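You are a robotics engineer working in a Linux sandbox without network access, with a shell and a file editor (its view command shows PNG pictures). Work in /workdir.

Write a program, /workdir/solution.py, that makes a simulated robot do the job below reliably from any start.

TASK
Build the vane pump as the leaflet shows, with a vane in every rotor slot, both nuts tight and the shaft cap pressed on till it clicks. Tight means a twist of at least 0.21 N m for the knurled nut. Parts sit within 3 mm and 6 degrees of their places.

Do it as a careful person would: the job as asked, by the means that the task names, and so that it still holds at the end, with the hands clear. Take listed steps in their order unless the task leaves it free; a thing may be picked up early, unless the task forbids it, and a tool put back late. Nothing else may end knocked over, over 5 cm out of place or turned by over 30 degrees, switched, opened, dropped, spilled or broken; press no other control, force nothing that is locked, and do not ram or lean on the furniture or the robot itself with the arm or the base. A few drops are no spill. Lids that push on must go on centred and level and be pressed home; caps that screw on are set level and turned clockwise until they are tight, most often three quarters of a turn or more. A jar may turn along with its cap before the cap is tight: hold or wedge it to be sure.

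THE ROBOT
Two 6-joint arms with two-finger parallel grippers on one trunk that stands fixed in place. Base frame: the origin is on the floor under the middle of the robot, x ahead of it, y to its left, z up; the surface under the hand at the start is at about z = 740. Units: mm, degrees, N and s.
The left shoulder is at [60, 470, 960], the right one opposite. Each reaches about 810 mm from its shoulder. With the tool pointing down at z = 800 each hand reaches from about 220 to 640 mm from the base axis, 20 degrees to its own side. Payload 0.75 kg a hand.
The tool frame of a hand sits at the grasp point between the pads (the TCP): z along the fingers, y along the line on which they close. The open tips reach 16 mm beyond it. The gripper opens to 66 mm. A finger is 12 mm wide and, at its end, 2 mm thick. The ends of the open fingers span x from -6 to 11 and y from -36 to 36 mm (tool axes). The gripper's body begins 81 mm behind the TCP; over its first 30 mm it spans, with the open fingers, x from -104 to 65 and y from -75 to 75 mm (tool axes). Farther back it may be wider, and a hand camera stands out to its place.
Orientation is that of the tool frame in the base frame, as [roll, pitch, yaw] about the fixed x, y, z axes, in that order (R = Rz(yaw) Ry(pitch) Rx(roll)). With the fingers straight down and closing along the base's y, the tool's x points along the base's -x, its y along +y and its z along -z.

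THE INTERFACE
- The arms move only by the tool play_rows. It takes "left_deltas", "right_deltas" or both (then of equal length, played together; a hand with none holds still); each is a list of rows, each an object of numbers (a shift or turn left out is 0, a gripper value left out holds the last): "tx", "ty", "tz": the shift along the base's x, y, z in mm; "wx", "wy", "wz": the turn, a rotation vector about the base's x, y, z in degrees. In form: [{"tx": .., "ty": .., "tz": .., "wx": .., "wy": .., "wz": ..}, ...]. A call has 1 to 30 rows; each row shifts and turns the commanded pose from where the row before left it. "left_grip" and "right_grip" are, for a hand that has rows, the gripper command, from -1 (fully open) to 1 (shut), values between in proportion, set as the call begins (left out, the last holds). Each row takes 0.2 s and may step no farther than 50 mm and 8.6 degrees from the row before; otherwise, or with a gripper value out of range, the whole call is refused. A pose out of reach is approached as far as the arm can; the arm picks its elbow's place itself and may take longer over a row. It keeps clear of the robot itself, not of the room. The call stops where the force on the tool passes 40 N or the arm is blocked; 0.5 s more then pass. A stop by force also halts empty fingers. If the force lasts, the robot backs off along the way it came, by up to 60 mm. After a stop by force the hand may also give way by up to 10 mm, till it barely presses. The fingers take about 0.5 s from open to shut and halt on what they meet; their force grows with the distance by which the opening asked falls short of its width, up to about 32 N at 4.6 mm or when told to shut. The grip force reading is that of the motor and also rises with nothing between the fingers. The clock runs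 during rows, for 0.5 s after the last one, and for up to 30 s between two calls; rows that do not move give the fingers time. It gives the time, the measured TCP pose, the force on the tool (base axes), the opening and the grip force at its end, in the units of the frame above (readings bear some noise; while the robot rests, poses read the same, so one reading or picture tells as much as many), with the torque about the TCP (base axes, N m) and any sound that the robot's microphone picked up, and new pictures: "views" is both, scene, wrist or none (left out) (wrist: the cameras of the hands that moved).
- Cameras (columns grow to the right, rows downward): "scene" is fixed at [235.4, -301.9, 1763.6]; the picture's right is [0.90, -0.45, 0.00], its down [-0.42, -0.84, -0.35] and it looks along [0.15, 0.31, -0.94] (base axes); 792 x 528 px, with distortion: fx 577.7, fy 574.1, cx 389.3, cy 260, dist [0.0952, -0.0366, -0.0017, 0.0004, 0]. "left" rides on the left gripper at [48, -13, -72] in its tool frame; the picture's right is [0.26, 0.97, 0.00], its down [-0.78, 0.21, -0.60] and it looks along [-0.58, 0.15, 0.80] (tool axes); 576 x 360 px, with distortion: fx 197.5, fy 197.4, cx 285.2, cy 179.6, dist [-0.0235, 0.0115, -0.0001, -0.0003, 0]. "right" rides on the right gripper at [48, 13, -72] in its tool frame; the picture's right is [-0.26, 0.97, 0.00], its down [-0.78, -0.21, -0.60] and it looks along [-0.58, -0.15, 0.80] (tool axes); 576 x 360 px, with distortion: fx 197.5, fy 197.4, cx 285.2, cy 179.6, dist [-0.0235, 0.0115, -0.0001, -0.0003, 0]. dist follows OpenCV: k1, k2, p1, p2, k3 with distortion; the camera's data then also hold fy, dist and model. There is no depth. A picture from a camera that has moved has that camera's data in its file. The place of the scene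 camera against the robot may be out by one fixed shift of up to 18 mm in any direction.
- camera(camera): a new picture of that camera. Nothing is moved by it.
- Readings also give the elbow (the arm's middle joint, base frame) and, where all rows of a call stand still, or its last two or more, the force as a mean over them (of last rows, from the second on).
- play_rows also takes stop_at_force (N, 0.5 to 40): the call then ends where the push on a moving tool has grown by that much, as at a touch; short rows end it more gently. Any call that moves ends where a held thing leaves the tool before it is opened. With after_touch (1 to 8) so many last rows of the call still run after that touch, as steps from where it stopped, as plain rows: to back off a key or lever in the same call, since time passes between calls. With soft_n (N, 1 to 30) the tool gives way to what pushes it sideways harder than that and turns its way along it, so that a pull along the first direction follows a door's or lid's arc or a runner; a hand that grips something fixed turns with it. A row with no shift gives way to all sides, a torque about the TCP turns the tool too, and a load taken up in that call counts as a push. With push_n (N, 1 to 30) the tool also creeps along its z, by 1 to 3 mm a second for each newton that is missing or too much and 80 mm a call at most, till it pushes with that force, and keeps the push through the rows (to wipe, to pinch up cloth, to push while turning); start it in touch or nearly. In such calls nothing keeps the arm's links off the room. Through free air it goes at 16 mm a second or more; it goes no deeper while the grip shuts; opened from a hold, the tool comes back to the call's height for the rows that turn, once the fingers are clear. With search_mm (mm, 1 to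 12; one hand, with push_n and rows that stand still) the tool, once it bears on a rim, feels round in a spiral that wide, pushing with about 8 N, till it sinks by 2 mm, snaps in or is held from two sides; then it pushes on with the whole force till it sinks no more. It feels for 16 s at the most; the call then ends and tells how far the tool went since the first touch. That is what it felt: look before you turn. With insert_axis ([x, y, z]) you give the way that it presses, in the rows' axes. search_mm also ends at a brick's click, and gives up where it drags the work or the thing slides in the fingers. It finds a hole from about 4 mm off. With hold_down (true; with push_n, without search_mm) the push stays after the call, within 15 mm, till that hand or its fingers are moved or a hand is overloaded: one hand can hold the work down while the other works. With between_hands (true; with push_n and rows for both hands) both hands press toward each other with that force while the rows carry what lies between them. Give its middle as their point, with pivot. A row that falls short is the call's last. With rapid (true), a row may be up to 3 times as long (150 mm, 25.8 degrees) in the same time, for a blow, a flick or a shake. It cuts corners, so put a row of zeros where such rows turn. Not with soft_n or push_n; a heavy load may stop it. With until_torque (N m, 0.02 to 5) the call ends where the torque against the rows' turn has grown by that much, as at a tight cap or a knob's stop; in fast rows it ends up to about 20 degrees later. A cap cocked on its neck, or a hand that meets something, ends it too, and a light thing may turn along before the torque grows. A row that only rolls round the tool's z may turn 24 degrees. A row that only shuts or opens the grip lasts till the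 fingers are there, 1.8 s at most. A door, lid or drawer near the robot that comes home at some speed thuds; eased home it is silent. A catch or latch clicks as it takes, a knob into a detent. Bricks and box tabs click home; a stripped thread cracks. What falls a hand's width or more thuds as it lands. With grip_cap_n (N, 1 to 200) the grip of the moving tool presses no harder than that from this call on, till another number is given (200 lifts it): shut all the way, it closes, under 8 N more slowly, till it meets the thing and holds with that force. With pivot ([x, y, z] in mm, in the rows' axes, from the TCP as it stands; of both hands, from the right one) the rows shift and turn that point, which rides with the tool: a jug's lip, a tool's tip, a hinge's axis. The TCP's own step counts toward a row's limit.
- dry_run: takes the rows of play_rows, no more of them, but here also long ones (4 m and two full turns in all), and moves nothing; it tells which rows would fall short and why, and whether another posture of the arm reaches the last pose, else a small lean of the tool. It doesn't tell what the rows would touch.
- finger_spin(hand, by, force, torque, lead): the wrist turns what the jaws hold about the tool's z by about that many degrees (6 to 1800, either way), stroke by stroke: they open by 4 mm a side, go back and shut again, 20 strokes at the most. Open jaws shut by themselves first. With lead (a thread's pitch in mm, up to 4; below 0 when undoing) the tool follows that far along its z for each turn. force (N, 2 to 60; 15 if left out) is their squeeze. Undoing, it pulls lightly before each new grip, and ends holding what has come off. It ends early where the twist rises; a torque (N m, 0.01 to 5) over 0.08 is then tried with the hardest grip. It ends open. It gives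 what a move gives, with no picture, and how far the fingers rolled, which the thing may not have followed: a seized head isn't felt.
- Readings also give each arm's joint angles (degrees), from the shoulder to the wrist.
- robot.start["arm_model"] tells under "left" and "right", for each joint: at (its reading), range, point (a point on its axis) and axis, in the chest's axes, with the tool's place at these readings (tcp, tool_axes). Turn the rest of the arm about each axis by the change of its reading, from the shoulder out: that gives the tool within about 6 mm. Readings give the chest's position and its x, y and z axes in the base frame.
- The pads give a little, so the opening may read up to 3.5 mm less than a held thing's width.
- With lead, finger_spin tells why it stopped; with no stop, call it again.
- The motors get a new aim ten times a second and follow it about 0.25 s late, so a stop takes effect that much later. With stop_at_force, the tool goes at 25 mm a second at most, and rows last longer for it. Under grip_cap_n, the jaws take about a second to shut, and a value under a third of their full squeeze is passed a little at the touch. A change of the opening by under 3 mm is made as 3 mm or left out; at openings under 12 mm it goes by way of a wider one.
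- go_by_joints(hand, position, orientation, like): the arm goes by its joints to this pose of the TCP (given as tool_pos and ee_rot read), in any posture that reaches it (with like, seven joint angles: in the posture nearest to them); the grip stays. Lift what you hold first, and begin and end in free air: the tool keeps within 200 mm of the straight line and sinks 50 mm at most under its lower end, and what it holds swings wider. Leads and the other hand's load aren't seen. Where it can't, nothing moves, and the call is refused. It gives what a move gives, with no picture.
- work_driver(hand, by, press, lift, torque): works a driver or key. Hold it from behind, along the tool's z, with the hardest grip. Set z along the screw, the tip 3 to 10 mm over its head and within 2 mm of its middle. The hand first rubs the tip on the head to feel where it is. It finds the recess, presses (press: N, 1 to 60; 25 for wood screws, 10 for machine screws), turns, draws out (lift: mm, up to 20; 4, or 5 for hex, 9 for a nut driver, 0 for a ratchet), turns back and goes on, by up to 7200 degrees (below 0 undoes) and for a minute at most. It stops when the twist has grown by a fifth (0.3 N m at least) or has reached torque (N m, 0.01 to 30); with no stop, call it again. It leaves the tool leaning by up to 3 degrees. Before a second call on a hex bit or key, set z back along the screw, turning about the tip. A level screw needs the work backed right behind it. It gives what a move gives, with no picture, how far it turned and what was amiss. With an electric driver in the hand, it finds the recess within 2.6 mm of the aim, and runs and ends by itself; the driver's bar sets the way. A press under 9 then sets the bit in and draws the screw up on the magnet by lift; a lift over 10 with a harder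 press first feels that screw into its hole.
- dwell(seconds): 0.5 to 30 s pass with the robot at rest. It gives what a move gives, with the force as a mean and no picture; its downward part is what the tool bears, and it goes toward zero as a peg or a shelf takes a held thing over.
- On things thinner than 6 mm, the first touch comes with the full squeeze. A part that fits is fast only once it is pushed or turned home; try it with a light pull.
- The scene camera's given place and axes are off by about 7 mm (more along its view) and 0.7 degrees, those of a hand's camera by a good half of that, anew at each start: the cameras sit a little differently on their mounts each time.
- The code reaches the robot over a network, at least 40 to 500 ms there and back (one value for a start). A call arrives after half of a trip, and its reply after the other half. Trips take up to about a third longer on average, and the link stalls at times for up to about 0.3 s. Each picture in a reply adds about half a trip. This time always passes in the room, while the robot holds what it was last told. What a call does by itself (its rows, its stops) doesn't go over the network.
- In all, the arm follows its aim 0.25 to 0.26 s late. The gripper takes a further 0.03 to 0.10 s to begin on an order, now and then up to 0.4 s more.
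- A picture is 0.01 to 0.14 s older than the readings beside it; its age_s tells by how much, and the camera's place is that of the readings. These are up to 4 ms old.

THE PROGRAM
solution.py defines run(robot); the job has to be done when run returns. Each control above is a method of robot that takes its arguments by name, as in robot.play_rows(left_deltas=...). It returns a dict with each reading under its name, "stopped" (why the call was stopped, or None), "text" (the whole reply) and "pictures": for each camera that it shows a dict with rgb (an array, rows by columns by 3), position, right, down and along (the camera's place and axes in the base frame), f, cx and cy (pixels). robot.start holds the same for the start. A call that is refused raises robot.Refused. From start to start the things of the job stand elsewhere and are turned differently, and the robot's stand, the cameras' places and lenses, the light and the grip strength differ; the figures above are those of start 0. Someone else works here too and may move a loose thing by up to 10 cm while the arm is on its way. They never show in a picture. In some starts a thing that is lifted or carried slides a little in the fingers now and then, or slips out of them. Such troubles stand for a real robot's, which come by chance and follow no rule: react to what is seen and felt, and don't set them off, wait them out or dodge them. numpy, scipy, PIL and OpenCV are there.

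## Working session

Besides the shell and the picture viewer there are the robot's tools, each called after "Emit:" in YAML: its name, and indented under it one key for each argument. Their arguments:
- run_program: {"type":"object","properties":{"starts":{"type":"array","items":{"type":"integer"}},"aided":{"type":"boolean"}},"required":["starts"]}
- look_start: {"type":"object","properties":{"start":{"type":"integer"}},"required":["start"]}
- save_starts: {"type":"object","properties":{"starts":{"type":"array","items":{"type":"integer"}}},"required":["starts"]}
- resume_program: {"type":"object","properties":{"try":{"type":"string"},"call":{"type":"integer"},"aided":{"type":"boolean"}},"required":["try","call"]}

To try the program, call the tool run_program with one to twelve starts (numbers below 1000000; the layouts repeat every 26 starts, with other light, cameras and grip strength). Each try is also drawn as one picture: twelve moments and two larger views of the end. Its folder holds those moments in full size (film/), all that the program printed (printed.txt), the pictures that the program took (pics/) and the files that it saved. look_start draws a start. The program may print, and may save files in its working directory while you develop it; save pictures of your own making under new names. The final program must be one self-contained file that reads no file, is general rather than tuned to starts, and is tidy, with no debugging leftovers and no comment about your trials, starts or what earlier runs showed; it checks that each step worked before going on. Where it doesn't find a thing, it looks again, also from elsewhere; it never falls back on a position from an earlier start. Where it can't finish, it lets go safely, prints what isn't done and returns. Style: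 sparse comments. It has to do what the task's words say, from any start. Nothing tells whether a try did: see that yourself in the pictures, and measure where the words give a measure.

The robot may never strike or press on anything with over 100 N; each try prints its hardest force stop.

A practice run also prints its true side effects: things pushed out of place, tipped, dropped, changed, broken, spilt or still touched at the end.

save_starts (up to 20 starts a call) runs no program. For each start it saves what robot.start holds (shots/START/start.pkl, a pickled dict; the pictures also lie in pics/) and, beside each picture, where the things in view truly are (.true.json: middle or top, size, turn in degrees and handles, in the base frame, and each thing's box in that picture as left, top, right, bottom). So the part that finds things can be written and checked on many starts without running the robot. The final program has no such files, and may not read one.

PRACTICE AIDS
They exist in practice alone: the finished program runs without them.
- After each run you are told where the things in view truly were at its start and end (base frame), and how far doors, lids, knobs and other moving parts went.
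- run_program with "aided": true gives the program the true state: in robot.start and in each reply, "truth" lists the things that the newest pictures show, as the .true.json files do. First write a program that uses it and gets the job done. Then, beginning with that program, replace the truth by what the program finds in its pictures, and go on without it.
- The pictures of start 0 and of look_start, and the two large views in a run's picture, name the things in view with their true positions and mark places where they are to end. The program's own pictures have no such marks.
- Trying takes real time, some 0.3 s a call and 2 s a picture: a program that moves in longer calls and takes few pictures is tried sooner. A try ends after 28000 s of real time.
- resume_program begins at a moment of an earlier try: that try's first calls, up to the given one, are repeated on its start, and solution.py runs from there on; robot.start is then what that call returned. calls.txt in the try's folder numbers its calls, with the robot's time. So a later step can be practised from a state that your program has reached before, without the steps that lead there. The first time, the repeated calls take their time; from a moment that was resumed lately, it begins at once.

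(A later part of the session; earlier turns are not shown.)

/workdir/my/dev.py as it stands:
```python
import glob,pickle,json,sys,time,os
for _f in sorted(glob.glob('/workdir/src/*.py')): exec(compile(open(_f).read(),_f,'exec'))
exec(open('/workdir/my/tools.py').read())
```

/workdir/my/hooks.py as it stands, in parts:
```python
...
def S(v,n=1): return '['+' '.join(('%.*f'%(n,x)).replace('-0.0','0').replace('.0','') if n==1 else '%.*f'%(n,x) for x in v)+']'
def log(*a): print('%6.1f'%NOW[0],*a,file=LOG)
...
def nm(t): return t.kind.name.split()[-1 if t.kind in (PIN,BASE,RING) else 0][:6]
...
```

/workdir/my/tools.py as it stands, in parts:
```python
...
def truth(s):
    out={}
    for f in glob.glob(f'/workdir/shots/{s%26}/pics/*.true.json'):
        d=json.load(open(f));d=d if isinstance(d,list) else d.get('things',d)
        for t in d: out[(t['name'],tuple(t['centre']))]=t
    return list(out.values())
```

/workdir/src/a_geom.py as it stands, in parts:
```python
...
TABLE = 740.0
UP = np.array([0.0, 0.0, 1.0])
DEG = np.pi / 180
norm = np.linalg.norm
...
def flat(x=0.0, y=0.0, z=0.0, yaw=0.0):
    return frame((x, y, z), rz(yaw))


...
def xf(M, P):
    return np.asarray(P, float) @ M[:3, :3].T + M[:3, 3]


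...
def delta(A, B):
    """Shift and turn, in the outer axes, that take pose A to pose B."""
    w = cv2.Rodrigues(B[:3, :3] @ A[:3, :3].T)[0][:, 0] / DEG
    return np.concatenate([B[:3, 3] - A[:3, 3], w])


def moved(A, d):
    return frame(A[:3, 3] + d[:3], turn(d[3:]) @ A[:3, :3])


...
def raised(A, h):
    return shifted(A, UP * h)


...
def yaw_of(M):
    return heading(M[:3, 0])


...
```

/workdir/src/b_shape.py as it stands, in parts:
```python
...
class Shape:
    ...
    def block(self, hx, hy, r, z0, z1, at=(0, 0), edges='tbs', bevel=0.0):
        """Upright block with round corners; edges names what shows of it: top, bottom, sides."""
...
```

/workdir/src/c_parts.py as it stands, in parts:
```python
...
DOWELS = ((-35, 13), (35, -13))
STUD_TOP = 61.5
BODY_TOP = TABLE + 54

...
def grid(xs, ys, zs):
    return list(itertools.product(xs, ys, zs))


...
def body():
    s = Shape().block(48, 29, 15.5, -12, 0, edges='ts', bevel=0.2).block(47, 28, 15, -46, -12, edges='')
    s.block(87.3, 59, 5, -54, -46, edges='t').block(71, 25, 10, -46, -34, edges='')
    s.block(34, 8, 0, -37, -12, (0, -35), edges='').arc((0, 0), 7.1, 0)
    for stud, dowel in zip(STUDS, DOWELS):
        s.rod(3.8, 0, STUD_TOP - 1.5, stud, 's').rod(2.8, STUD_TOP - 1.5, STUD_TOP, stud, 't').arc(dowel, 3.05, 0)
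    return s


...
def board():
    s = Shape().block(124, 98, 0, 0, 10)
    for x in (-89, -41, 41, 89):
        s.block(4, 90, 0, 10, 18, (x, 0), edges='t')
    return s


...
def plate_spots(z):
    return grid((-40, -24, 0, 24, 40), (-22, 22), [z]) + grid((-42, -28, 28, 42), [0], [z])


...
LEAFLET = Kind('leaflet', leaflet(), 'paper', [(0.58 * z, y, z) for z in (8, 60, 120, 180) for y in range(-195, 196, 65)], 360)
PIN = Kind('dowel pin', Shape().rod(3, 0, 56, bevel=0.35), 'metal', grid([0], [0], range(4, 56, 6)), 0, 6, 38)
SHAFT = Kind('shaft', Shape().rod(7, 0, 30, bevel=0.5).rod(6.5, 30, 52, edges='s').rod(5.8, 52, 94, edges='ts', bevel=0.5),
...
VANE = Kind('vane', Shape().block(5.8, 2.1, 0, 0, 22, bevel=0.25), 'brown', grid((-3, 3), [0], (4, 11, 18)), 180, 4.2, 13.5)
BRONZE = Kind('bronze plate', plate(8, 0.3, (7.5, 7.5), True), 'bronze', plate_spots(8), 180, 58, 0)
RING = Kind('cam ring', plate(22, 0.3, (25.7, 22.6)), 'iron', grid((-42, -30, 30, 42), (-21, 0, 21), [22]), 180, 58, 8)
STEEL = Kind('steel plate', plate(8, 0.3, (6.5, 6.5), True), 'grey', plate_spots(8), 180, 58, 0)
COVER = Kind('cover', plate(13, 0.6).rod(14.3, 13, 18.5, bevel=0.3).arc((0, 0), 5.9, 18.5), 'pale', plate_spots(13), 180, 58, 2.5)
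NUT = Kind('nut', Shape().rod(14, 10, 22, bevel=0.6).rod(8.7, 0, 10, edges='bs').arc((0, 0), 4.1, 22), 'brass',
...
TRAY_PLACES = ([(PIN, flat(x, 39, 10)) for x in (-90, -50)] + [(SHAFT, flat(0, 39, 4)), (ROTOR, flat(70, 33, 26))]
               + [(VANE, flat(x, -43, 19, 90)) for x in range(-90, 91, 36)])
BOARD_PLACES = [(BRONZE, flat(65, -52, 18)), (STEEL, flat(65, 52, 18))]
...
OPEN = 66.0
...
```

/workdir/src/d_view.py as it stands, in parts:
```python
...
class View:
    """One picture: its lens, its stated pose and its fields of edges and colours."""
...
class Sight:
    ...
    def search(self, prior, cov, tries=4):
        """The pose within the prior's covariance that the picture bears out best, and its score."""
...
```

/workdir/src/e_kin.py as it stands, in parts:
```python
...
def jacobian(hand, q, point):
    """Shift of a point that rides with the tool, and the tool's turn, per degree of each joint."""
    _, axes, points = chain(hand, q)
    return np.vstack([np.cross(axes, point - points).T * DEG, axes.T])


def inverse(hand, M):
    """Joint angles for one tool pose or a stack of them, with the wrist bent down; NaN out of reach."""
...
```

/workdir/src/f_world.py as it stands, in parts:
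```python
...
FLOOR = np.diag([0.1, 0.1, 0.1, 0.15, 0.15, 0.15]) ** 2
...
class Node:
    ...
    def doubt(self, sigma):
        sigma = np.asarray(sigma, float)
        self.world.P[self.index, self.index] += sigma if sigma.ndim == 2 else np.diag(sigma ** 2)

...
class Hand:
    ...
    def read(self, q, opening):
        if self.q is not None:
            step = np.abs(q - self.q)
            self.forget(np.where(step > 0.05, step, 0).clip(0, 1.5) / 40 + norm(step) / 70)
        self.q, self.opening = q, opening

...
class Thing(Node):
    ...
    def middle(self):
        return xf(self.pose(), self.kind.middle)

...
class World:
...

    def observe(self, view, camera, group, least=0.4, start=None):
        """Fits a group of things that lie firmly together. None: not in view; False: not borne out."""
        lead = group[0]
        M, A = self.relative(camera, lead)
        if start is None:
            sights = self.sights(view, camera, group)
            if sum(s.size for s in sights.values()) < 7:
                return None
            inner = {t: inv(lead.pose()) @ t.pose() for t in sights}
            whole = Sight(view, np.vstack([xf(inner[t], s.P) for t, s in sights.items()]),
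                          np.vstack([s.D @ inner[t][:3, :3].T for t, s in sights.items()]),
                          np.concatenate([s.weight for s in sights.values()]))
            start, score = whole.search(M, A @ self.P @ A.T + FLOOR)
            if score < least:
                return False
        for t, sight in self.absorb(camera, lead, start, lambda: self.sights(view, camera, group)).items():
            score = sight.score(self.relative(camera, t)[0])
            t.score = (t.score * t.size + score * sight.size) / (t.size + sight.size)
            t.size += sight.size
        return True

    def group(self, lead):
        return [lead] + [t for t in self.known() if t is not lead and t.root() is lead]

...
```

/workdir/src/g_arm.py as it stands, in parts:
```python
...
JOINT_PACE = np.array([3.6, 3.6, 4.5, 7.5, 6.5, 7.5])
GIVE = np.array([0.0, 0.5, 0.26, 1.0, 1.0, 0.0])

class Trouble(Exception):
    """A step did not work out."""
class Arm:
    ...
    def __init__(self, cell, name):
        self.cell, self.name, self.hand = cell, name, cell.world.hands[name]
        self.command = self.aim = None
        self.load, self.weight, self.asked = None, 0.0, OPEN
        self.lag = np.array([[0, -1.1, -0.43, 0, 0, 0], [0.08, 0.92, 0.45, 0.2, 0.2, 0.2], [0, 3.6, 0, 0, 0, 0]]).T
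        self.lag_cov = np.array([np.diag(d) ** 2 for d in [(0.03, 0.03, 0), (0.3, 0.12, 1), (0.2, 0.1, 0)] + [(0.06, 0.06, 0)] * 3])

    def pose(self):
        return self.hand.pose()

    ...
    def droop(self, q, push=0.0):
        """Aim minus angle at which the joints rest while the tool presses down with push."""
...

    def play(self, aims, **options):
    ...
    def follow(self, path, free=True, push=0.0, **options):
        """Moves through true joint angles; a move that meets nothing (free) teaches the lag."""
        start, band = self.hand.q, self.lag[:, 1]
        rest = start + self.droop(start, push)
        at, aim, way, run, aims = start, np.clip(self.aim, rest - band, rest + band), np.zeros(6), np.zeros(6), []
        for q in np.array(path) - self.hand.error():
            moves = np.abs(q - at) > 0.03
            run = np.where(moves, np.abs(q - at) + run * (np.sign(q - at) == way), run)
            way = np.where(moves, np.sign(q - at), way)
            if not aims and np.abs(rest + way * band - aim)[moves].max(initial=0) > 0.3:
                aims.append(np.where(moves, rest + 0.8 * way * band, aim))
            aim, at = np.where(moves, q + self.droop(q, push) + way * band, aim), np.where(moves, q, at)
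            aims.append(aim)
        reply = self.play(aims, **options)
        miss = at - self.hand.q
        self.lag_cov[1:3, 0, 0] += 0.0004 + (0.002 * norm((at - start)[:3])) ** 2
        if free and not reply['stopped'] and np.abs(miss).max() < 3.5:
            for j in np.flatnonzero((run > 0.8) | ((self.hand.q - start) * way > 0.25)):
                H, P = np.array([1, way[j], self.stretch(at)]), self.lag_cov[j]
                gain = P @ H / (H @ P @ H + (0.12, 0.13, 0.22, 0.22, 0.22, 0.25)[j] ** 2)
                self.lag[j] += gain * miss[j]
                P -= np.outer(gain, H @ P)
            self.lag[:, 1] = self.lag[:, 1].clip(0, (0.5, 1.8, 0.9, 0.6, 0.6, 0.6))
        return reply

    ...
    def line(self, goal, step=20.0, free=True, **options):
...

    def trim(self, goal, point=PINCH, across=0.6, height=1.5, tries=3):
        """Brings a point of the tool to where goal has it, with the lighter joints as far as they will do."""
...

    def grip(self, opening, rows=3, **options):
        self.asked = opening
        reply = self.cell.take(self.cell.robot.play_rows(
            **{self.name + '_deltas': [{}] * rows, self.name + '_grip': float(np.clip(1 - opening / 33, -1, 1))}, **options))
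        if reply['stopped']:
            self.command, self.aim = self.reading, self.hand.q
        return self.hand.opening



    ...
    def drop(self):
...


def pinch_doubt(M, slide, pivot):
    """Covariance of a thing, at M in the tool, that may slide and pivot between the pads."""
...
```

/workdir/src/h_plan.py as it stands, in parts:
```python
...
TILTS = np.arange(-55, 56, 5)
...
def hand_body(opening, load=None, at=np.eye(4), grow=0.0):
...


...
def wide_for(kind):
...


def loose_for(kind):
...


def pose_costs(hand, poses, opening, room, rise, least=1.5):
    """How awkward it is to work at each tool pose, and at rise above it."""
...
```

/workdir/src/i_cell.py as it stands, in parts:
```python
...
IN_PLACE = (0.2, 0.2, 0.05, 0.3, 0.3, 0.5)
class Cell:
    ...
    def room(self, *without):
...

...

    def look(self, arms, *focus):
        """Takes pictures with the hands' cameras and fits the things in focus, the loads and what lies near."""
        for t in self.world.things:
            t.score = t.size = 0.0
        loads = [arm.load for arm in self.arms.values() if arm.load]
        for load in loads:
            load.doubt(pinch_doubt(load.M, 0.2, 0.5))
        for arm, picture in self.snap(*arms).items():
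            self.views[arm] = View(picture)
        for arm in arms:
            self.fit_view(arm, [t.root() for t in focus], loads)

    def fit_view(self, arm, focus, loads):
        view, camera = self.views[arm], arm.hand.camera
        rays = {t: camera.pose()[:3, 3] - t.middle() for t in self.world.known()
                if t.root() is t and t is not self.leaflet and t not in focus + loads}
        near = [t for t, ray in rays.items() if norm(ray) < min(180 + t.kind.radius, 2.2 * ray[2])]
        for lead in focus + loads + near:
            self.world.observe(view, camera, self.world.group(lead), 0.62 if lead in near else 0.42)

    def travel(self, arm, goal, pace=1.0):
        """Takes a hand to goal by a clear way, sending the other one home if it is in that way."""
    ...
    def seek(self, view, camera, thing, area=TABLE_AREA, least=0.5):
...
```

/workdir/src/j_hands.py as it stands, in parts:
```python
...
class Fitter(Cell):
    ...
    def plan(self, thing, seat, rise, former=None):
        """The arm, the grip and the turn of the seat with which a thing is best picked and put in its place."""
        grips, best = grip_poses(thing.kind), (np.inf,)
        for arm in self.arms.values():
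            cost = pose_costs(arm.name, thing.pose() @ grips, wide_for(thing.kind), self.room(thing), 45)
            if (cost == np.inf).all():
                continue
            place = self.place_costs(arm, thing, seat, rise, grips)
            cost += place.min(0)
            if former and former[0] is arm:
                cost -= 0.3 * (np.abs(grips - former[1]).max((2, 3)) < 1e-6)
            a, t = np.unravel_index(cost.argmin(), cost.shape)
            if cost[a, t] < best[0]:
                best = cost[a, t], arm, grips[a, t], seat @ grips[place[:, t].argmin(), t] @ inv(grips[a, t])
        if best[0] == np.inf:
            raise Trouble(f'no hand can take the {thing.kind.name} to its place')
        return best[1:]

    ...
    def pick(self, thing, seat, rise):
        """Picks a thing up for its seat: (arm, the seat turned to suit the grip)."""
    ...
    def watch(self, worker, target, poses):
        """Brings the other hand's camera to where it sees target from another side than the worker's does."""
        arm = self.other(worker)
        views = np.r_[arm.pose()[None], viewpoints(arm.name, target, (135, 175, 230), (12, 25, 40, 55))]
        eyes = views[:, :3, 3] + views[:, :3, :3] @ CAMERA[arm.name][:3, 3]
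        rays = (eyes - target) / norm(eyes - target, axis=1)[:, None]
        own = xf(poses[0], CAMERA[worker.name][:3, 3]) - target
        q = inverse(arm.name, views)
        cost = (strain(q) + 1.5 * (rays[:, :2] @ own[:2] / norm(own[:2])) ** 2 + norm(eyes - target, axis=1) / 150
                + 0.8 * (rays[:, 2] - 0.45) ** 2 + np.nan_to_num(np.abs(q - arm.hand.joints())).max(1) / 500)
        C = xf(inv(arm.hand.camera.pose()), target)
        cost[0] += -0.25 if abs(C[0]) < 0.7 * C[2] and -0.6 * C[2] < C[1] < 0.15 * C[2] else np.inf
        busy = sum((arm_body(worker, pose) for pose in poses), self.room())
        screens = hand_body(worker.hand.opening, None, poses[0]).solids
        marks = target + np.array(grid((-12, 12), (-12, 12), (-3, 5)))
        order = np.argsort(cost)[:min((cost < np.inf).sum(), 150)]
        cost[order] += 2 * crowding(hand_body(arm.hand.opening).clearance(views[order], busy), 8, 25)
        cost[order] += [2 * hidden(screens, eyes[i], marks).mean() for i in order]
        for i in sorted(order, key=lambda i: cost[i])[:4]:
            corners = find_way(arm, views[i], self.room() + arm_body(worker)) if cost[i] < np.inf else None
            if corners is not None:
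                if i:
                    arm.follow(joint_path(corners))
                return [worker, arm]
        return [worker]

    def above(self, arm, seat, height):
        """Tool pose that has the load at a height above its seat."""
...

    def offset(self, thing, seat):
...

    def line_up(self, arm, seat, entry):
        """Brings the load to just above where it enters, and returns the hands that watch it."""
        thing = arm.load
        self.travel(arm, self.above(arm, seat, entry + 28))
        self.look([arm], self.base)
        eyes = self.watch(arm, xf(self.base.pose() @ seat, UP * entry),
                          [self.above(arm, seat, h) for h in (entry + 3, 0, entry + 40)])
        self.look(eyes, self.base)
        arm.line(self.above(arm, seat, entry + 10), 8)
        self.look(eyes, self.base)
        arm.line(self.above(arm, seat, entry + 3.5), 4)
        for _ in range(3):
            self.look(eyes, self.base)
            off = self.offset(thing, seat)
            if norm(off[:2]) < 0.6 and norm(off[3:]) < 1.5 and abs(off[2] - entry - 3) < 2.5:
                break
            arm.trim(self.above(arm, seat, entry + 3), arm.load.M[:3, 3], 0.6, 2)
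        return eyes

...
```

```bash
cd /tmp/w; cat > an5.py <<'E'
exec(open('/workdir/my/dev.py').read())
R=pickle.load(open('/workdir/runs/015_start0/noise.pkl','rb'))
print(R[3][3])
A=np.array([inverse('right',r[1]) for r in R]);Q=np.array([inverse('right',r[2]) for r in R])
T=np.array([(jacobian('right',q,r[2][:3,3])[:3].T@np.array(r[3].get('right_mean force',r[3]['right_force']))/DEG/1000+jacobian('right',q,r[2][:3,3])[3:].T@np.array(r[3]['right_moment'])) for q,r in zip(Q,R)])
tag=np.array([r[0] for r in R]);E=A-Q
for sel in ('cart','joint'):
  m=tag==sel
  for j in range(6):
    X=np.c_[np.ones(m.sum()),E[m,j]];c=np.linalg.lstsq(X,T[m,j],rcond=None)[0]
    print(sel,j,'kp %.1f Nm/rad'%(-c[1]/DEG),'sd e %.2f'%E[m,j].std(),'sd tau %.3f'%T[m,j].std(),'res deg %.2f'%(np.std(T[m,j]-X@c)/abs(c[1])),'corr %.2f'%np.corrcoef(E[m,j],T[m,j])[0,1])
for j in (0,3,4):
    m=tag=='step%d'%j
    print(j);print(' aim',' '.join('%5.2f'%v for v in A[m,j]-A[0,j]));print(' q  ',' '.join('%5.2f'%v for v in Q[m,j]-A[0,j]));print(' tau',' '.join('%5.2f'%v for v in -T[m,j]))
E
python an5.py
```

```text
{'right_tool_pos': [466.1, -30.4, 871.0], 'right_ee_rot': [-179.6, 23.9, -144.8], 'right_force': [-0.2, -0.9, 0.5], 'right_mean force': [0.47, 0.17, 0.62], 'right_moment': [0.09, -0.01, -0.03], 'right_opening': 66.0, 'right_gripper_force': 0.1, 'right_joint angles': [49.3, 39.6, 0.0, 69.8, -8.2, 47.9, 18.4], 'right_elbow': [214.9, -290.1, 1152.8], "right joints allow a turn about the tool's z of": [150.0, -190.0]}
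cart 0 kp 38.7 Nm/rad sd e 0.13 sd tau 0.192 res deg 0.25 corr -0.46
cart 1 kp -19.9 Nm/rad sd e 0.43 sd tau 0.767 res deg 2.17 corr 0.19
cart 2 kp 210.7 Nm/rad sd e 0.42 sd tau 1.769 res deg 0.24 corr -0.87
cart 3 kp -1.1 Nm/rad sd e 0.10 sd tau 0.052 res deg 2.60 corr 0.04
cart 4 kp -139.0 Nm/rad sd e 0.21 sd tau 1.073 res deg 0.39 corr 0.48
cart 5 kp -4.2 Nm/rad sd e 0.17 sd tau 0.030 res deg 0.38 corr 0.41
joint 0 kp 10.3 Nm/rad sd e 0.12 sd tau 0.194 res deg 1.07 corr -0.12
joint 1 kp 43.1 Nm/rad sd e 0.63 sd tau 0.944 res deg 1.09 corr -0.50
joint 2 kp 57.8 Nm/rad sd e 0.49 sd tau 1.687 res deg 1.60 corr -0.30
joint 3 kp 6.8 Nm/rad sd e 0.20 sd tau 0.068 res deg 0.54 corr -0.35
joint 4 kp 62.6 Nm/rad sd e 0.43 sd tau 1.147 res deg 0.96 corr -0.41
joint 5 kp 2.9 Nm/rad sd e 0.24 sd tau 0.045 res deg 0.86 corr -0.27
0
 aim  0.05  0.10  0.15  0.20  0.25  0.30  0.35  0.40  0.35  0.30  0.25  0.20  0.15  0.10  0.05  0.00 -0.05 -0.10 -0.15 -0.20 -0.25 -0.30 -0.35 -0.40
 q    0.40  0.40  0.38  0.32  0.33  0.33  0.32  0.36  0.37  0.36  0.32  0.31  0.24  0.24  0.08  0.08  0.05  0.04  0.04 -0.04 -0.05 -0.19 -0.37 -0.39
 tau  0.02  0.03 -0.32 -0.31 -0.25 -0.07 -0.25  0.11 -0.15 -0.02 -0.12 -0.36 -0.50 -0.16 -0.32 -0.20 -0.00 -0.14  0.05  0.11 -0.23 -0.09 -0.15 -0.12
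3
 aim  0.10  0.20  0.30  0.40  0.50  0.60  0.70  0.80  0.70  0.60  0.50  0.40  0.30  0.20  0.10  0.00 -0.10 -0.20 -0.30 -0.40 -0.50 -0.60 -0.70 -0.80
 q    0.07  0.01  0.00  0.01  0.33  0.48  0.38  0.97  0.96  0.97  0.26  0.20  0.20  0.39  0.39  0.39  0.39  0.34 -0.32 -0.32 -0.33 -0.27 -0.27 -0.64
 tau -0.02  0.02 -0.00  0.01  0.05 -0.07 -0.02  0.07  0.12  0.05  0.03  0.05 -0.00  0.12  0.01 -0.01 -0.04 -0.07 -0.00 -0.08  0.00 -0.01  0.03  0.03
4
 aim  0.10  0.20  0.30  0.40  0.50  0.60  0.70  0.80  0.70  0.60  0.50  0.40  0.30  0.20  0.10  0.00 -0.10 -0.20 -0.30 -0.40 -0.50 -0.60 -0.70 -0.80
 q   -0.07 -0.04 -0.07  0.02 -0.03  0.21  0.24  0.38  0.32  0.33  0.49  0.32  0.37  0.48  0.33  0.26 -0.15 -0.16 -0.16 -0.16 -0.14 -0.10 -0.86 -0.86
 tau -0.52  0.47  0.48  1.27  1.13  0.50  0.83  0.83  0.24  0.01 -0.96 -0.30 -0.55 -1.49 -1.31 -1.53  0.04  0.18  0.21 -0.77 -0.71 -0.69  1.04  0.03
```

```bash
cd /tmp/w; cat >> an5.py <<'E'
print()
np.set_printoptions(linewidth=220)
m=np.flatnonzero(tag=='step4')
for i in m: print(' '.join('%5.2f'%v for v in np.r_[A[i,4]-A[0,4],Q[i]-Q[m[0]]]),'|',' '.join('%5.1f'%v for v in delta(R[m[0]][2],R[i][2])),'|',' '.join('%5.1f'%v for v in R[i][3]['right_mean force']),'|',' '.join('%5.2f'%v for v in R[i][3]['right_moment']),'|',R[i][3]['right_joint angles'][3:])
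E
python an5.py | tail -24
```

```text
 0.10  0.00  0.00  0.00  0.00  0.00  0.00 |   0.0   0.0   0.0   0.0   0.0   0.0 |  -2.5  -2.8  -0.6 |  0.14 -0.19  0.06 | [70.4, -8.0, 47.5, 18.0]
 0.20  0.01  0.01 -0.03 -0.00  0.03  0.00 |   0.0   0.1   0.1   0.0   0.0   0.0 |   1.7   1.7  -0.1 | -0.02 -0.07  0.05 | [70.3, -8.0, 47.5, 18.0]
 0.30  0.02  0.00 -0.00 -0.01  0.00  0.02 |  -0.1   0.1   0.0   0.0   0.0   0.0 |   1.7   1.9  -0.1 | -0.02 -0.06  0.02 | [70.4, -8.0, 47.5, 18.0]
 0.40  0.01  0.01 -0.01  0.04  0.09 -0.02 |  -0.3  -0.1  -0.2  -0.1   0.1  -0.0 |   4.7   5.7   0.4 | -0.14  0.04 -0.01 | [70.4, -7.9, 47.5, 18.0]
 0.50  0.01 -0.00  0.06  0.03  0.04 -0.01 |  -0.4  -0.2  -0.4  -0.1   0.1  -0.0 |   4.4   5.1   0.1 | -0.13  0.03  0.00 | [70.5, -7.9, 47.5, 18.0]
 0.60 -0.01 -0.06  0.18  0.08  0.28 -0.15 |  -1.1  -1.3  -0.9  -0.3   0.3   0.1 |   1.1   1.6  -0.9 |  0.19 -0.09  0.00 | [70.5, -7.9, 47.8, 17.8]
 0.70  0.00 -0.06  0.18 -0.06  0.31 -0.05 |  -1.0  -1.5  -0.9  -0.4   0.2   0.0 |   2.9   2.6  -0.8 |  0.19 -0.07  0.02 | [70.5, -8.0, 47.8, 17.9]
 0.80 -0.01 -0.03  0.10 -0.00  0.45 -0.09 |  -1.1  -1.6  -0.9  -0.4   0.3   0.0 |   2.9   2.8  -1.0 |  0.16 -0.08  0.00 | [70.5, -8.0, 47.8, 17.9]
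 0.70 -0.00 -0.08  0.22 -0.01  0.39 -0.08 |  -1.3  -1.8  -1.0  -0.4   0.3   0.0 |   0.6   0.2  -1.0 |  0.21 -0.09 -0.02 | [70.5, -8.0, 47.9, 17.9]
 0.60 -0.00 -0.09  0.21 -0.01  0.40 -0.08 |  -1.3  -1.8  -0.9  -0.4   0.3   0.0 |  -0.3  -0.5  -1.0 |  0.19 -0.09 -0.01 | [70.5, -8.0, 47.9, 17.9]
 0.50  0.03 -0.05  0.14 -0.11  0.56  0.02 |  -1.5  -1.9  -1.1  -0.6   0.3  -0.0 |  -3.9  -4.4  -1.4 |  0.18 -0.13  0.01 | [70.5, -8.0, 48.0, 17.8]
 0.40 -0.00 -0.06  0.10 -0.04  0.39 -0.06 |  -0.9  -1.4  -0.5  -0.4   0.2   0.0 |  -0.7  -0.2   0.2 | -0.18  0.11 -0.01 | [70.5, -8.0, 47.9, 17.9]
 0.30 -0.00 -0.04  0.03 -0.04  0.44 -0.07 |  -0.8  -1.3  -0.3  -0.4   0.2   0.0 |  -1.7  -2.2  -0.0 | -0.03  0.02  0.02 | [70.5, -8.0, 47.8, 17.9]
 0.20  0.01 -0.01 -0.20 -0.06  0.55 -0.07 |  -0.3  -0.7   0.7  -0.3   0.1   0.0 |  -5.4  -6.2  -0.2 |  0.01 -0.05  0.00 | [70.3, -8.0, 47.8, 17.9]
 0.10 -0.01 -0.05 -0.14  0.04  0.40 -0.15 |  -0.2  -0.5   0.9  -0.2   0.1   0.1 |  -4.7  -5.9  -0.6 |  0.09 -0.11  0.01 | [70.3, -8.0, 47.8, 17.9]
 0.00 -0.02 -0.06 -0.16 -0.00  0.33 -0.13 |   0.1  -0.3   1.2  -0.1   0.0   0.1 |  -6.1  -6.5  -0.0 |  0.07 -0.10  0.02 | [70.2, -8.0, 47.9, 17.9]
-0.10  0.01 -0.02 -0.29 -0.08 -0.08 -0.05 |   1.2   1.3   2.2   0.2  -0.3   0.1 |   0.8   0.5   1.2 | -0.17  0.13  0.00 | [70.1, -8.0, 47.3, 17.9]
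-0.20  0.01 -0.01 -0.29 -0.08 -0.09 -0.05 |   1.2   1.3   2.1   0.2  -0.3   0.1 |   1.5   1.2   1.0 | -0.17  0.15 -0.03 | [70.1, -8.0, 47.3, 17.9]
-0.30  0.01 -0.01 -0.29 -0.08 -0.09 -0.05 |   1.2   1.3   2.1   0.2  -0.3   0.1 |   1.2   1.1   0.6 | -0.08  0.10 -0.03 | [70.1, -8.0, 47.3, 17.9]
-0.40  0.01 -0.01 -0.29 -0.08 -0.09 -0.05 |   1.2   1.3   2.1   0.2  -0.3   0.1 |  -2.8  -3.6  -0.0 |  0.06 -0.03  0.04 | [70.1, -8.0, 47.3, 17.9]
-0.50  0.02 -0.01 -0.32 -0.08 -0.07 -0.05 |   1.2   1.4   2.2   0.2  -0.3   0.1 |  -2.4  -3.3  -0.1 |  0.04 -0.02  0.04 | [70.1, -8.0, 47.3, 17.9]
-0.60  0.02  0.01 -0.38 -0.08 -0.03 -0.05 |   1.3   1.5   2.3   0.2  -0.3   0.1 |  -2.7  -3.0   0.1 |  0.02 -0.03  0.01 | [70.1, -8.0, 47.3, 17.9]
-0.70  0.03 -0.01 -0.23 -0.09 -0.79 -0.02 |   2.2   3.0   2.6   0.7  -0.7   0.2 |   4.3   4.7   1.3 | -0.17  0.14 -0.03 | [70.2, -8.0, 46.6, 17.9]
-0.80  0.03 -0.01 -0.23 -0.09 -0.79 -0.02 |   2.2   3.0   2.6   0.7  -0.7   0.2 |  -0.3  -0.5  -0.2 |  0.11 -0.12  0.02 | [70.2, -8.0, 46.6, 17.9]
```

```bash
cd /workdir; python - <<'E'
s=open('src/c_parts.py').read()
s=s.replace("BODY_TOP = TABLE + 54","BODY_TOP = TABLE + 62").replace("s.block(87.3, 59, 5, -54, -46, edges='t')","s.block(87.3, 59, 5, -62, -46, edges='t')")
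s=s.replace("range(4, 56, 6)), 0, 6, 38)","range(4, 56, 6)), 0, 6, 43)")
s=s.replace("plate_spots(8), 180, 58, 0)\nRING","plate_spots(8), 180, 58, 0, 2.0)\nRING").replace("[22]), 180, 58, 8)","[22]), 180, 58, 8, 3.0)").replace("plate_spots(8), 180, 58, 0)\nCOVER","plate_spots(8), 180, 58, 0, 2.0)\nCOVER").replace("180, 58, 2.5)","180, 58, 2.5, 1.5)")
open('src/c_parts.py','w').write(s)

s=open('src/g_arm.py').read()
s=s.replace("GIVE = np.array([0.0, 0.5, 0.26, 1.0, 1.0, 0.0])","GIVE = np.array([0.0, 0.22, 0.25, 2.0, 1.0, 0.0])")
s=s.replace("if free and not reply['stopped'] and np.abs(miss).max() < 3.5:","if free and not reply['stopped'] and np.abs(miss).max() < 1.3:")
s=s.replace('''    def grip(self''','''    def sway(self, start, goal, point, radius, twist=0.0, pace=0.7, push=0.0):
        """Creeps from start to goal while the light joints take a point of the tool round in small circles."""
        d = delta(start, goal)
        n = int(np.clip(norm(d[:3]) / pace, 5, 20))
        path = inverse(self.name, np.array([moved(start, d * min(k / n, 1)) for k in range(1, n + 2)]))
        if np.isnan(path).any():
            raise Trouble(f'the {self.name} hand cannot reach where it has to go')
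        light, weights = [0, 3, 4, 5], np.array([1, 1, 0.1, 0.5, 0.5, 1.5])
        J = jacobian(self.name, path[0], xf(start, point))[:, light] * weights[:, None]
        self.phase += 2.4
        for k, a in enumerate(self.phase + 1.25 * np.arange(n)):
            want = np.array([radius * np.cos(a), radius * np.sin(a), 0, 0, 0, twist * np.sin(0.6 * a)]) * weights
            path[k, light] += np.linalg.solve(J.T @ J + 0.05 * np.eye(4), J.T @ want)
        return self.follow(path, False, push)

    def relax(self):
        """Sets each aim where its joint neither pushes nor pulls."""
        return self.play([self.hand.q + self.droop(self.hand.q)])

    def grip(self''')
s=s.replace("self.load, self.weight, self.asked = None, 0.0, OPEN","self.load, self.weight, self.asked, self.phase = None, 0.0, OPEN, 0.0")
open('src/g_arm.py','w').write(s)

s=open('src/i_cell.py').read()
s=s.replace("def look(self, arms, *focus):","def look(self, arms, *focus, jolt=1.0):").replace("load.doubt(pinch_doubt(load.M, 0.2, 0.5))","load.doubt(pinch_doubt(load.M, 0.2 * jolt, 0.6 * jolt))")
s=s.replace("""            self.world.observe(view, camera, self.world.group(lead), 0.62 if lead in near else 0.42)
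""","""            if lead in loads and self.world.observe(view, camera, [lead], 0.5) is False:
                self.world.observe(view, camera, [lead], 0.45, more=pinch_doubt(lead.M, 3, 7))
            elif lead not in loads:
                self.world.observe(view, camera, self.world.group(lead), 0.62 if lead in near else 0.42)
""")
open('src/i_cell.py','w').write(s)

s=open('src/f_world.py').read()
s=s.replace("def observe(self, view, camera, group, least=0.4, start=None):","def observe(self, view, camera, group, least=0.4, start=None, more=np.zeros((6, 6))):")
s=s.replace('''        """Fits a group of things that lie firmly together. None: not in view; False: not borne out."""''','''        """Fits a group of things that lie firmly together. None: not in view; False: not borne out.

        more is a further covariance of the group's pose, which is kept if the group is found."""''')
s=s.replace("""            start, score = whole.search(M, A @ self.P @ A.T + FLOOR)
            if score < least:
                return False
""","""            start, score = whole.search(M, A @ self.P @ A.T + FLOOR + more)
            if score < least:
                return False
            lead.doubt(more)
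""")
open('src/f_world.py','w').write(s)

s=open('src/j_hands.py').read()
s=s.replace("            cost += place.min(0)\n","            cost += place.min(0) + np.maximum(-TILTS, 0) / 25\n")
s=s.replace("""        screens = hand_body(worker.hand.opening, None, poses[0]).solids
        marks = target + np.array(grid((-12, 12), (-12, 12), (-3, 5)))
""","""        screens = hand_body(worker.hand.opening, None, poses[0]).solids + self.room().solids
        r = min(worker.load.kind.high[0], 20) if worker.load else 10
        marks = target + np.array(grid((-r, r), (-r, r), (3, 15)))
""")
a=s.index("    def line_up(")
s=s[:a]+'''    def aim_at(self, arm, seat, height, eyes, tries=3):
        for _ in range(tries):
            off = self.offset(arm.load, seat)
            if norm(off[:2]) < 0.6 and norm(off[3:]) < 1.3 and abs(off[2] - height) < 2:
                break
            arm.trim(self.above(arm, seat, height), arm.load.M[:3, 3], 0.6, 2, 2)
            self.look(eyes, self.base)

    def line_up(self, arm, seat, entry):
        """Brings the load to above where it enters, and returns the hands that watch it."""
        self.travel(arm, self.above(arm, seat, entry + 28))
        self.look([arm], self.base)
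        eyes = self.watch(arm, xf(self.base.pose() @ seat, UP * entry),
                          [self.above(arm, seat, h) for h in (entry + 3, 0, entry + 40)])
        self.look(eyes, self.base)
        arm.line(self.above(arm, seat, entry + 11), 8)
        self.look(eyes, self.base)
        arm.line(self.above(arm, seat, entry + 4), 3)
        self.look(eyes, self.base)
        self.aim_at(arm, seat, entry + 3, eyes)
        return eyes

    def lower(self, arm, seat, eyes, entries, end=0.0):
        """Works the load down to end above its seat; entries are the heights at which it meets something."""
        thing, stalls, tries = arm.load, 0, 0
        while tries < 6:
            height = self.offset(thing, seat)[2]
            if height < end + (1.8 if stalls else 0.8):
                return True
            ahead = max([e for e in entries if e < height + 4], default=-np.inf)
            step = 4.5 if height < ahead + 4 else min(max(height - ahead - 2, 4.5), 12)
            goal = max(height - step, end - 1.5)
            arm.sway(self.above(arm, seat, height), self.above(arm, seat, goal), thing.M[:3, 3],
                     0.8 + 0.5 * stalls, 0.6 * stalls * bool(thing.kind.period), step / 6.5)
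            self.look(eyes, self.base, jolt=3)
            off = self.offset(thing, seat)
            log('   off', S(off), 'goal %.1f' % goal)
            stalls = stalls + 1 if height - off[2] < 1.2 else 0
            if stalls > 2 or norm(off[3:5]) > 3:
                arm.line(self.above(arm, seat, off[2] + 5), 3, free=False)
                self.look(eyes, self.base, jolt=3)
                self.aim_at(arm, seat, off[2] + 4, eyes)
                stalls, tries = 0, tries + 1
        return False

    def let_go(self, arm, seat, eyes):
        thing = arm.load
        off = self.offset(thing, seat)
        arm.drop()
        arm.relax()
        arm.grip(loose_for(thing.kind))
        thing.put(self.base, raised(seat, off[2] / 2), (0.3, 0.3, 0.5 + abs(off[2]) / 2, 0.5, 0.5, 1.5 * bool(thing.kind.period)))
        arm.line(raised(arm.pose(), thing.kind.height - thing.kind.grip_height + 25), 8)
        self.look(eyes, self.base, thing)
        log('   seated', S(self.offset(thing, seat)))

    def fit(self, thing, seat, entries):
        arm, seat = self.pick(thing, seat, entries[0] + 28)
        eyes = self.line_up(arm, seat, entries[0])
        self.lower(arm, seat, eyes, entries)
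        self.let_go(arm, seat, eyes)


'''
open('src/j_hands.py','w').write(s)
E
cat > my/ideal.py <<'E'
# a Cell with things at their true places (exec after dev.py and hooks.py)
def ideal(s,cls=None):
    st=pickle.load(open(f'/workdir/shots/{s}/start.pkl','rb'))
    class R: start=st
    c=(cls or Fitter)(R);T=truth(s)
    def of(n): return [t for t in T if t['name']==n]
    def put(t,d):
        t.put(None,flat(*d['centre'][:2],d['centre'][2]-t.kind.middle[2],d['yaw']),IN_PLACE)
    B=pickle.load(open('/workdir/my/bases.pkl','rb'))[s]
    c.base.put(None,flat(B[0],B[1],BODY_TOP,B[2]),IN_PLACE)
    sh=of('pump shaft')[0];M=flat(*sh['centre'][:2],TABLE,sh['yaw'])@flat(0,-39);c.tray.put(None,M,IN_PLACE)
    for t,(_,m) in zip(c.pins+[c.shaft,c.rotor]+c.vanes,TRAY_PLACES): t.put(c.tray,m,IN_PLACE)
    b=of('bronze wear plate')[0];M=flat(*b['centre'][:2],TABLE,b['yaw'])@flat(-65,52);c.board.put(None,M,IN_PLACE)
    for t,(_,m) in zip((c.bronze,c.steel),BOARD_PLACES): t.put(c.board,m,IN_PLACE)
    for t,n,k in ((c.ring,'cam ring',0),(c.cover,'pump cover',0),(c.cap,'shaft cap',0),(c.nuts[0],'knurled nut',0),(c.nuts[1],'knurled nut',1)):
        if len(of(n))>k: put(t,of(n)[k])
    return c
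E
cat my/basepos.py | head -20; ls my; cat runs/014_start0/truth* 2>/dev/null | head -3; python - <<'E'
import json,glob
d=json.load(open(glob.glob('/workdir/shots/0/pics/*scene.true.json')[0]));d=d if isinstance(d,list) else d.get('things',d)
for t in d[:4]: print(t)
E
```

```text
import pickle,numpy as np,cv2
def ray(p,uv):
    K=np.array([[p['f'],0,p['cx']],[0,p['fy'],p['cy']],[0,0,1]])
    n=cv2.undistortPoints(np.array([[uv]],float),K,np.array(p['dist']))[0,0]
    return p['right']*n[0]+p['down']*n[1]+p['along']
def hit(p,uv,z):
    r=ray(p,uv);return p['position']+r*(z-p['position'][2])/r[2]
px={0:(441,237),1:(1194-792,313),4:(375,1305-1056),5:(1169-792,1304-1056),6:(403,253),9:(1220-792,841-528),10:(409,1340-1056),11:(1157-792,1335-1056),12:(357,266),13:(1210-792,266),15:(1193-792,801-528),16:(439,1349-1056),17:(1208-792,1306-1056),18:(438,261),19:(1183-792,273),21:(1213-792,830-528),22:(402,1331-1056)}
for s in range(26):
    d=pickle.load(open(f'shots/{s}/start.pkl','rb'))
    a=d['arm_model']
    L=np.array(a['left']['point'][1])+d['chest position'];R=np.array(a['right']['point'][1])+d['chest position']
    o=''
    if s in px:
        b=hit(d['pictures']['scene'],px[s],795)
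        o=f"base {b.round()} dL {np.hypot(*(b-L)[:2]):.0f} dR {np.hypot(*(b-R)[:2]):.0f}"
    print(s,L,R,o)
__pycache__
a.png
arm0.py
basepos.py
baseviews.pkl
baseviews2.pkl
build.sh
crop.py
dev.py
fing.pkl
fing.py
hooks.py
ideal.py
kin.py
m0.png
m12.png
m18.png
m24.png
m6.png
mo.py
mont.py
t.py
tab.py
tools.py
trayviews.pkl
vis0.py
x1.py
x_cal.py
x_noise.py
{'name': 'bronze wear plate', 'centre': [473.0, 201.0, 762.0], 'size': [96.0, 58.0, 8.0], 'yaw': -84.0, 'tilt': 0, 'foot_top_z': [758.0, 766.0], 'box': [366, 138, 412, 184]}
{'name': 'cam ring', 'centre': [378.0, 190.0, 756.0], 'size': [96.0, 58.0, 22.0], 'yaw': 20.0, 'tilt': 6, 'foot_top_z': [739.0, 772.0], 'box': [322, 161, 373, 211]}
{'name': 'steel port plate', 'centre': [576.0, 212.0, 762.0], 'size': [96.0, 58.0, 8.0], 'yaw': -84.0, 'tilt': 0, 'foot_top_z': [758.0, 766.0], 'box': [411, 113, 457, 159]}
{'name': 'pump cover', 'centre': [380.0, 310.0, 755.0], 'size': [96.0, 58.0, 19.0], 'yaw': 52.0, 'tilt': 7, 'foot_top_z': [739.0, 772.0], 'box': [310, 115, 342, 162]}
```

```bash
cd /tmp/w; cat > bs.py <<'E'
exec(open('/workdir/my/dev.py').read())
out={}
for s in range(26):
    st=pickle.load(open(f'/workdir/shots/{s}/start.pkl','rb'))
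    class R: start=st
    c=Cell(R);v=View(st['pictures']['scene']);c.world.scene.put(None,v.pose,(12,12,13,.6,.6,.6))
    for t in (c.tray,c.base,c.board): c.seek(v,c.world.scene,t,least=.3)
    T=truth(s);d=[]
    for t,n in ((c.shaft,'pump shaft'),(c.bronze,'bronze wear plate')):
        if t.known: d.append(np.array([x for x in T if x['name']==n][0]['centre'])-t.middle())
    d=[x for x in d if norm(x)<50]
    if c.base.known and d:
        p=c.base.pose()[:3,3]+np.mean(d,0);out[s]=(p[0],p[1],yaw_of(c.base.pose()))
    print(s,np.round(out.get(s,[0]),0),end=';')
pickle.dump(out,open('/workdir/my/bases.pkl','wb'))
E
python bs.py
```

```text
0 [481.   0. -89.];1 [476.  96. -90.];2 [0];3 [481.  -9. -90.];4 [528. -58. -90.];5 [479. 102. -90.];6 [480. 100. -90.];7 [0];8 [479.  85. -92.];9 [476.   1. -90.];10 [ 481. -105.  -89.];11 [478. 103. -89.];12 [ 478. -103.  -90.];13 [481.  49. -91.];14 [0];15 [476.  -7. -90.];16 [479.  49. -92.];17 [529.  -1. -91.];18 [477. -56. -91.];19 [480. -55. -90.];20 [ 476. -110.  -90.];21 [ 267.  328. -129.];22 [482.  94. -91.];23 [481.   1. -91.];24 [481. -11. -91.];25 [483. -56. -91.];
```

```bash
cd /tmp/w; python - <<'E'
import pickle
o=pickle.load(open('/workdir/my/bases.pkl','rb'))
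for s,p in ((2,(530,50,-90)),(7,(530,-50,-90)),(14,(530,100,-90)),(21,(530,0,-90))): o[s]=p
pickle.dump(o,open('/workdir/my/bases.pkl','wb'))
E
cat > pl.py <<'E'
exec(open('/workdir/my/dev.py').read())
exec(open('/workdir/my/hooks.py').read());exec(open('/workdir/my/ideal.py').read())
for s in range(26):
  c=ideal(s);o='%2d %s '%(s,S(c.base.M[:2,3],0))
  for t,seat,e in ((c.pins[1],flat(*DOWELS[0],-12),12),(c.pins[0],flat(*DOWELS[1],-12),12),(c.bronze,flat(),61.5),(c.shaft,flat(z=-22),30),(c.rotor,flat(z=8),64),(c.ring,flat(z=8),53.5),(c.steel,flat(z=30),42),(c.cover,flat(z=38),34)):
    try:
        a,g,se=c.plan(t,seat,e+28);P=t.pose()@g;Q=c.base.pose()@se@g
        cost=pose_costs(a.name,P[None],wide_for(t.kind),c.room(t),45)[0],pose_costs(a.name,Q[None],loose_for(t.kind),c.room(t),e+28)[0]
        o+='%s %s%+d %.1f/%.1f | '%(nm(t)[:3],a.name[0],round(np.arcsin(-g[2,0])/DEG),*cost)
    except Exception as ex: o+=nm(t)[:3]+' ---- | ';se=seat
    t.put(c.base,se,IN_PLACE)
  print(o)
E
python pl.py
```

```text
 0 [481 0] pin r+45 0.2/0.2 | pin r+25 0.0/0.0 | bro l+30 0.1/0.2 | sha r+25 0.0/0.0 | rot r+35 0.2/0.1 | rin l+35 0.2/0.1 | ste l+35 0.2/0.1 | cov l+35 0.3/0.1 | 
 1 [476 96] pin ---- | pin r+35 0.1/0.0 | bro l+5 0.1/0.1 | sha r+45 0.2/0.1 | rot r+55 0.3/0.4 | rin l+10 0.1/0.0 | ste l+10 0.1/0.1 | cov l+5 0.0/0.1 | 
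 2 [530 50] pin ---- | pin r+35 0.0/0.0 | bro l+35 0.2/0.2 | sha r+45 0.2/0.1 | rot r+55 0.3/1.1 | rin l+40 0.4/0.1 | ste l+35 0.2/0.2 | cov l+40 0.3/0.1 | 
 3 [481 -9] pin r+45 0.2/0.2 | pin r+15 0.0/0.0 | bro l+35 0.2/0.1 | sha r+25 0.1/0.0 | rot r+30 0.2/0.1 | rin l+35 1.3/0.1 | ste l+35 0.2/0.1 | cov ---- | 
 4 [528 -58] pin r+40 0.1/0.2 | pin r+20 0.0/0.0 | bro ---- | sha r+25 0.0/0.0 | rot r+35 0.1/0.1 | rin r+50 0.6/0.2 | ste ---- | cov ---- | 
 5 [479 102] pin ---- | pin r+35 0.1/0.0 | bro l+5 0.1/0.1 | sha r+45 0.2/0.1 | rot r+55 0.3/0.6 | rin l+5 0.0/0.1 | ste l+10 0.1/0.1 | cov ---- | 
 6 [480 100] pin ---- | pin r+35 0.1/0.0 | bro l+10 0.1/0.1 | sha r+45 0.2/0.1 | rot r+55 0.3/0.6 | rin l+5 0.0/0.1 | ste l+10 0.1/0.1 | cov l+10 0.1/0.0 | 
 7 [530 -50] pin r+45 0.2/0.2 | pin r+25 0.0/0.0 | bro l+55 1.7/1.5 | sha r+25 0.0/0.0 | rot r+40 0.2/0.1 | rin ---- | ste l+55 1.7/0.9 | cov r+40 0.1/0.1 | 
 8 [479 85] pin l+40 0.1/0.1 | pin r+30 0.0/0.0 | bro l+10 0.1/0.1 | sha r+45 0.2/0.1 | rot r+55 0.3/0.2 | rin l+10 0.0/0.1 | ste l+15 0.1/0.1 | cov l+30 0.1/0.1 | 
 9 [476 1] pin r+45 0.2/0.2 | pin r+15 0.0/0.0 | bro l+30 0.2/0.1 | sha r+25 0.0/0.0 | rot r+30 0.1/0.2 | rin l-25 0.0/0.4 | ste l+30 0.2/0.1 | cov ---- | 
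10 [481 -105] pin r+15 0.0/0.0 | pin r+0 0.0/0.0 | bro l+50 0.8/1.6 | sha r+10 0.0/0.0 | rot r+10 0.0/0.0 | rin l+55 0.4/0.8 | ste l+50 0.2/1.1 | cov l+55 0.3/0.6 | 
11 [478 103] pin l+45 0.4/0.2 | pin r+35 0.1/0.0 | bro l+5 0.1/0.1 | sha r+45 0.2/0.1 | rot r+55 0.3/0.8 | rin l+5 0.0/0.1 | ste l+10 0.1/0.1 | cov l+20 0.0/0.1 | 
12 [478 -103] pin r+15 0.0/0.0 | pin r+0 0.0/0.0 | bro l+50 0.3/1.5 | sha r+10 0.0/0.0 | rot r+10 0.0/0.0 | rin l+55 0.4/0.7 | ste ---- | cov l+55 0.3/0.5 | 
13 [481 49] pin r+55 0.2/0.4 | pin r+35 0.0/0.0 | bro l+20 0.1/0.1 | sha r+35 0.1/0.1 | rot r+45 0.2/0.2 | rin ---- | ste l+20 0.1/0.1 | cov ---- | 
14 [530 100] pin ---- | pin r+45 0.2/0.1 | bro l+25 0.1/0.1 | sha r+55 0.2/0.4 | rot ---- | rin l+25 0.2/0.1 | ste l+30 0.1/0.1 | cov l+20 0.8/0.2 | 
15 [476 -7] pin r+45 0.2/0.2 | pin r+15 0.0/0.0 | bro l+35 0.2/0.1 | sha r+25 0.1/0.0 | rot r+30 0.2/0.1 | rin ---- | ste l+35 0.1/0.1 | cov ---- | 
16 [479 49] pin l+45 0.1/0.2 | pin r+25 0.0/0.0 | bro l+20 0.1/0.1 | sha r+35 0.1/0.0 | rot r+45 0.3/0.2 | rin l+35 0.5/0.1 | ste l+20 0.1/0.1 | cov l+20 0.1/0.1 | 
17 [529 -1] pin r+55 0.2/0.8 | pin r+40 0.1/0.1 | bro l+50 0.3/0.2 | sha r+35 0.1/0.0 | rot r+50 0.2/0.2 | rin ---- | ste l+50 0.3/0.2 | cov ---- | 
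18 [477 -56] pin r+30 0.1/0.1 | pin r+5 0.0/0.0 | bro r+30 0.0/0.1 | sha r+15 0.0/0.0 | rot r+20 0.0/0.1 | rin l+45 0.4/0.2 | ste l+50 0.3/0.2 | cov ---- | 
19 [480 -55] pin r+30 0.0/0.1 | pin r+20 0.0/0.0 | bro l+45 0.3/0.2 | sha r+15 0.0/0.0 | rot r+20 0.0/0.1 | rin ---- | ste l+50 0.2/0.2 | cov l+50 0.3/0.2 | 
20 [476 -110] pin r+10 0.0/0.0 | pin r+5 0.0/0.0 | bro r+35 0.2/0.2 | sha r+5 0.0/0.0 | rot r+5 0.0/0.0 | rin ---- | ste l+55 1.7/0.7 | cov ---- | 
21 [530 0] pin r+55 0.3/1.0 | pin r+25 0.0/0.0 | bro l+50 0.3/0.2 | sha r+35 0.1/0.0 | rot r+50 0.3/0.2 | rin ---- | ste l+50 0.3/0.2 | cov l+45 0.5/0.4 | 
22 [482 94] pin ---- | pin r+35 0.1/0.0 | bro l+10 0.1/0.1 | sha r+45 0.2/0.1 | rot r+55 0.3/0.4 | rin l+10 0.1/0.1 | ste l+15 0.1/0.1 | cov l+15 0.0/0.1 | 
23 [481 1] pin r+45 0.2/0.2 | pin r+15 0.0/0.0 | bro l+35 0.2/0.1 | sha r+25 0.1/0.0 | rot r+35 0.2/0.1 | rin l+35 0.2/0.1 | ste l+35 0.2/0.1 | cov l+35 0.3/0.1 | 
24 [481 -11] pin r+45 0.2/0.2 | pin r+15 0.0/0.0 | bro l+35 0.2/0.2 | sha r+25 0.0/0.0 | rot r+30 0.1/0.1 | rin l-30 0.0/0.4 | ste l+35 0.2/0.2 | cov l+40 0.2/0.1 | 
25 [483 -56] pin r+30 0.1/0.1 | pin r+5 0.0/0.0 | bro l+50 0.3/0.2 | sha r+15 0.0/0.0 | rot r+20 0.0/0.1 | rin l+45 0.4/0.3 | ste l+50 0.2/0.2 | cov l+45 0.3/0.3 | 
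```

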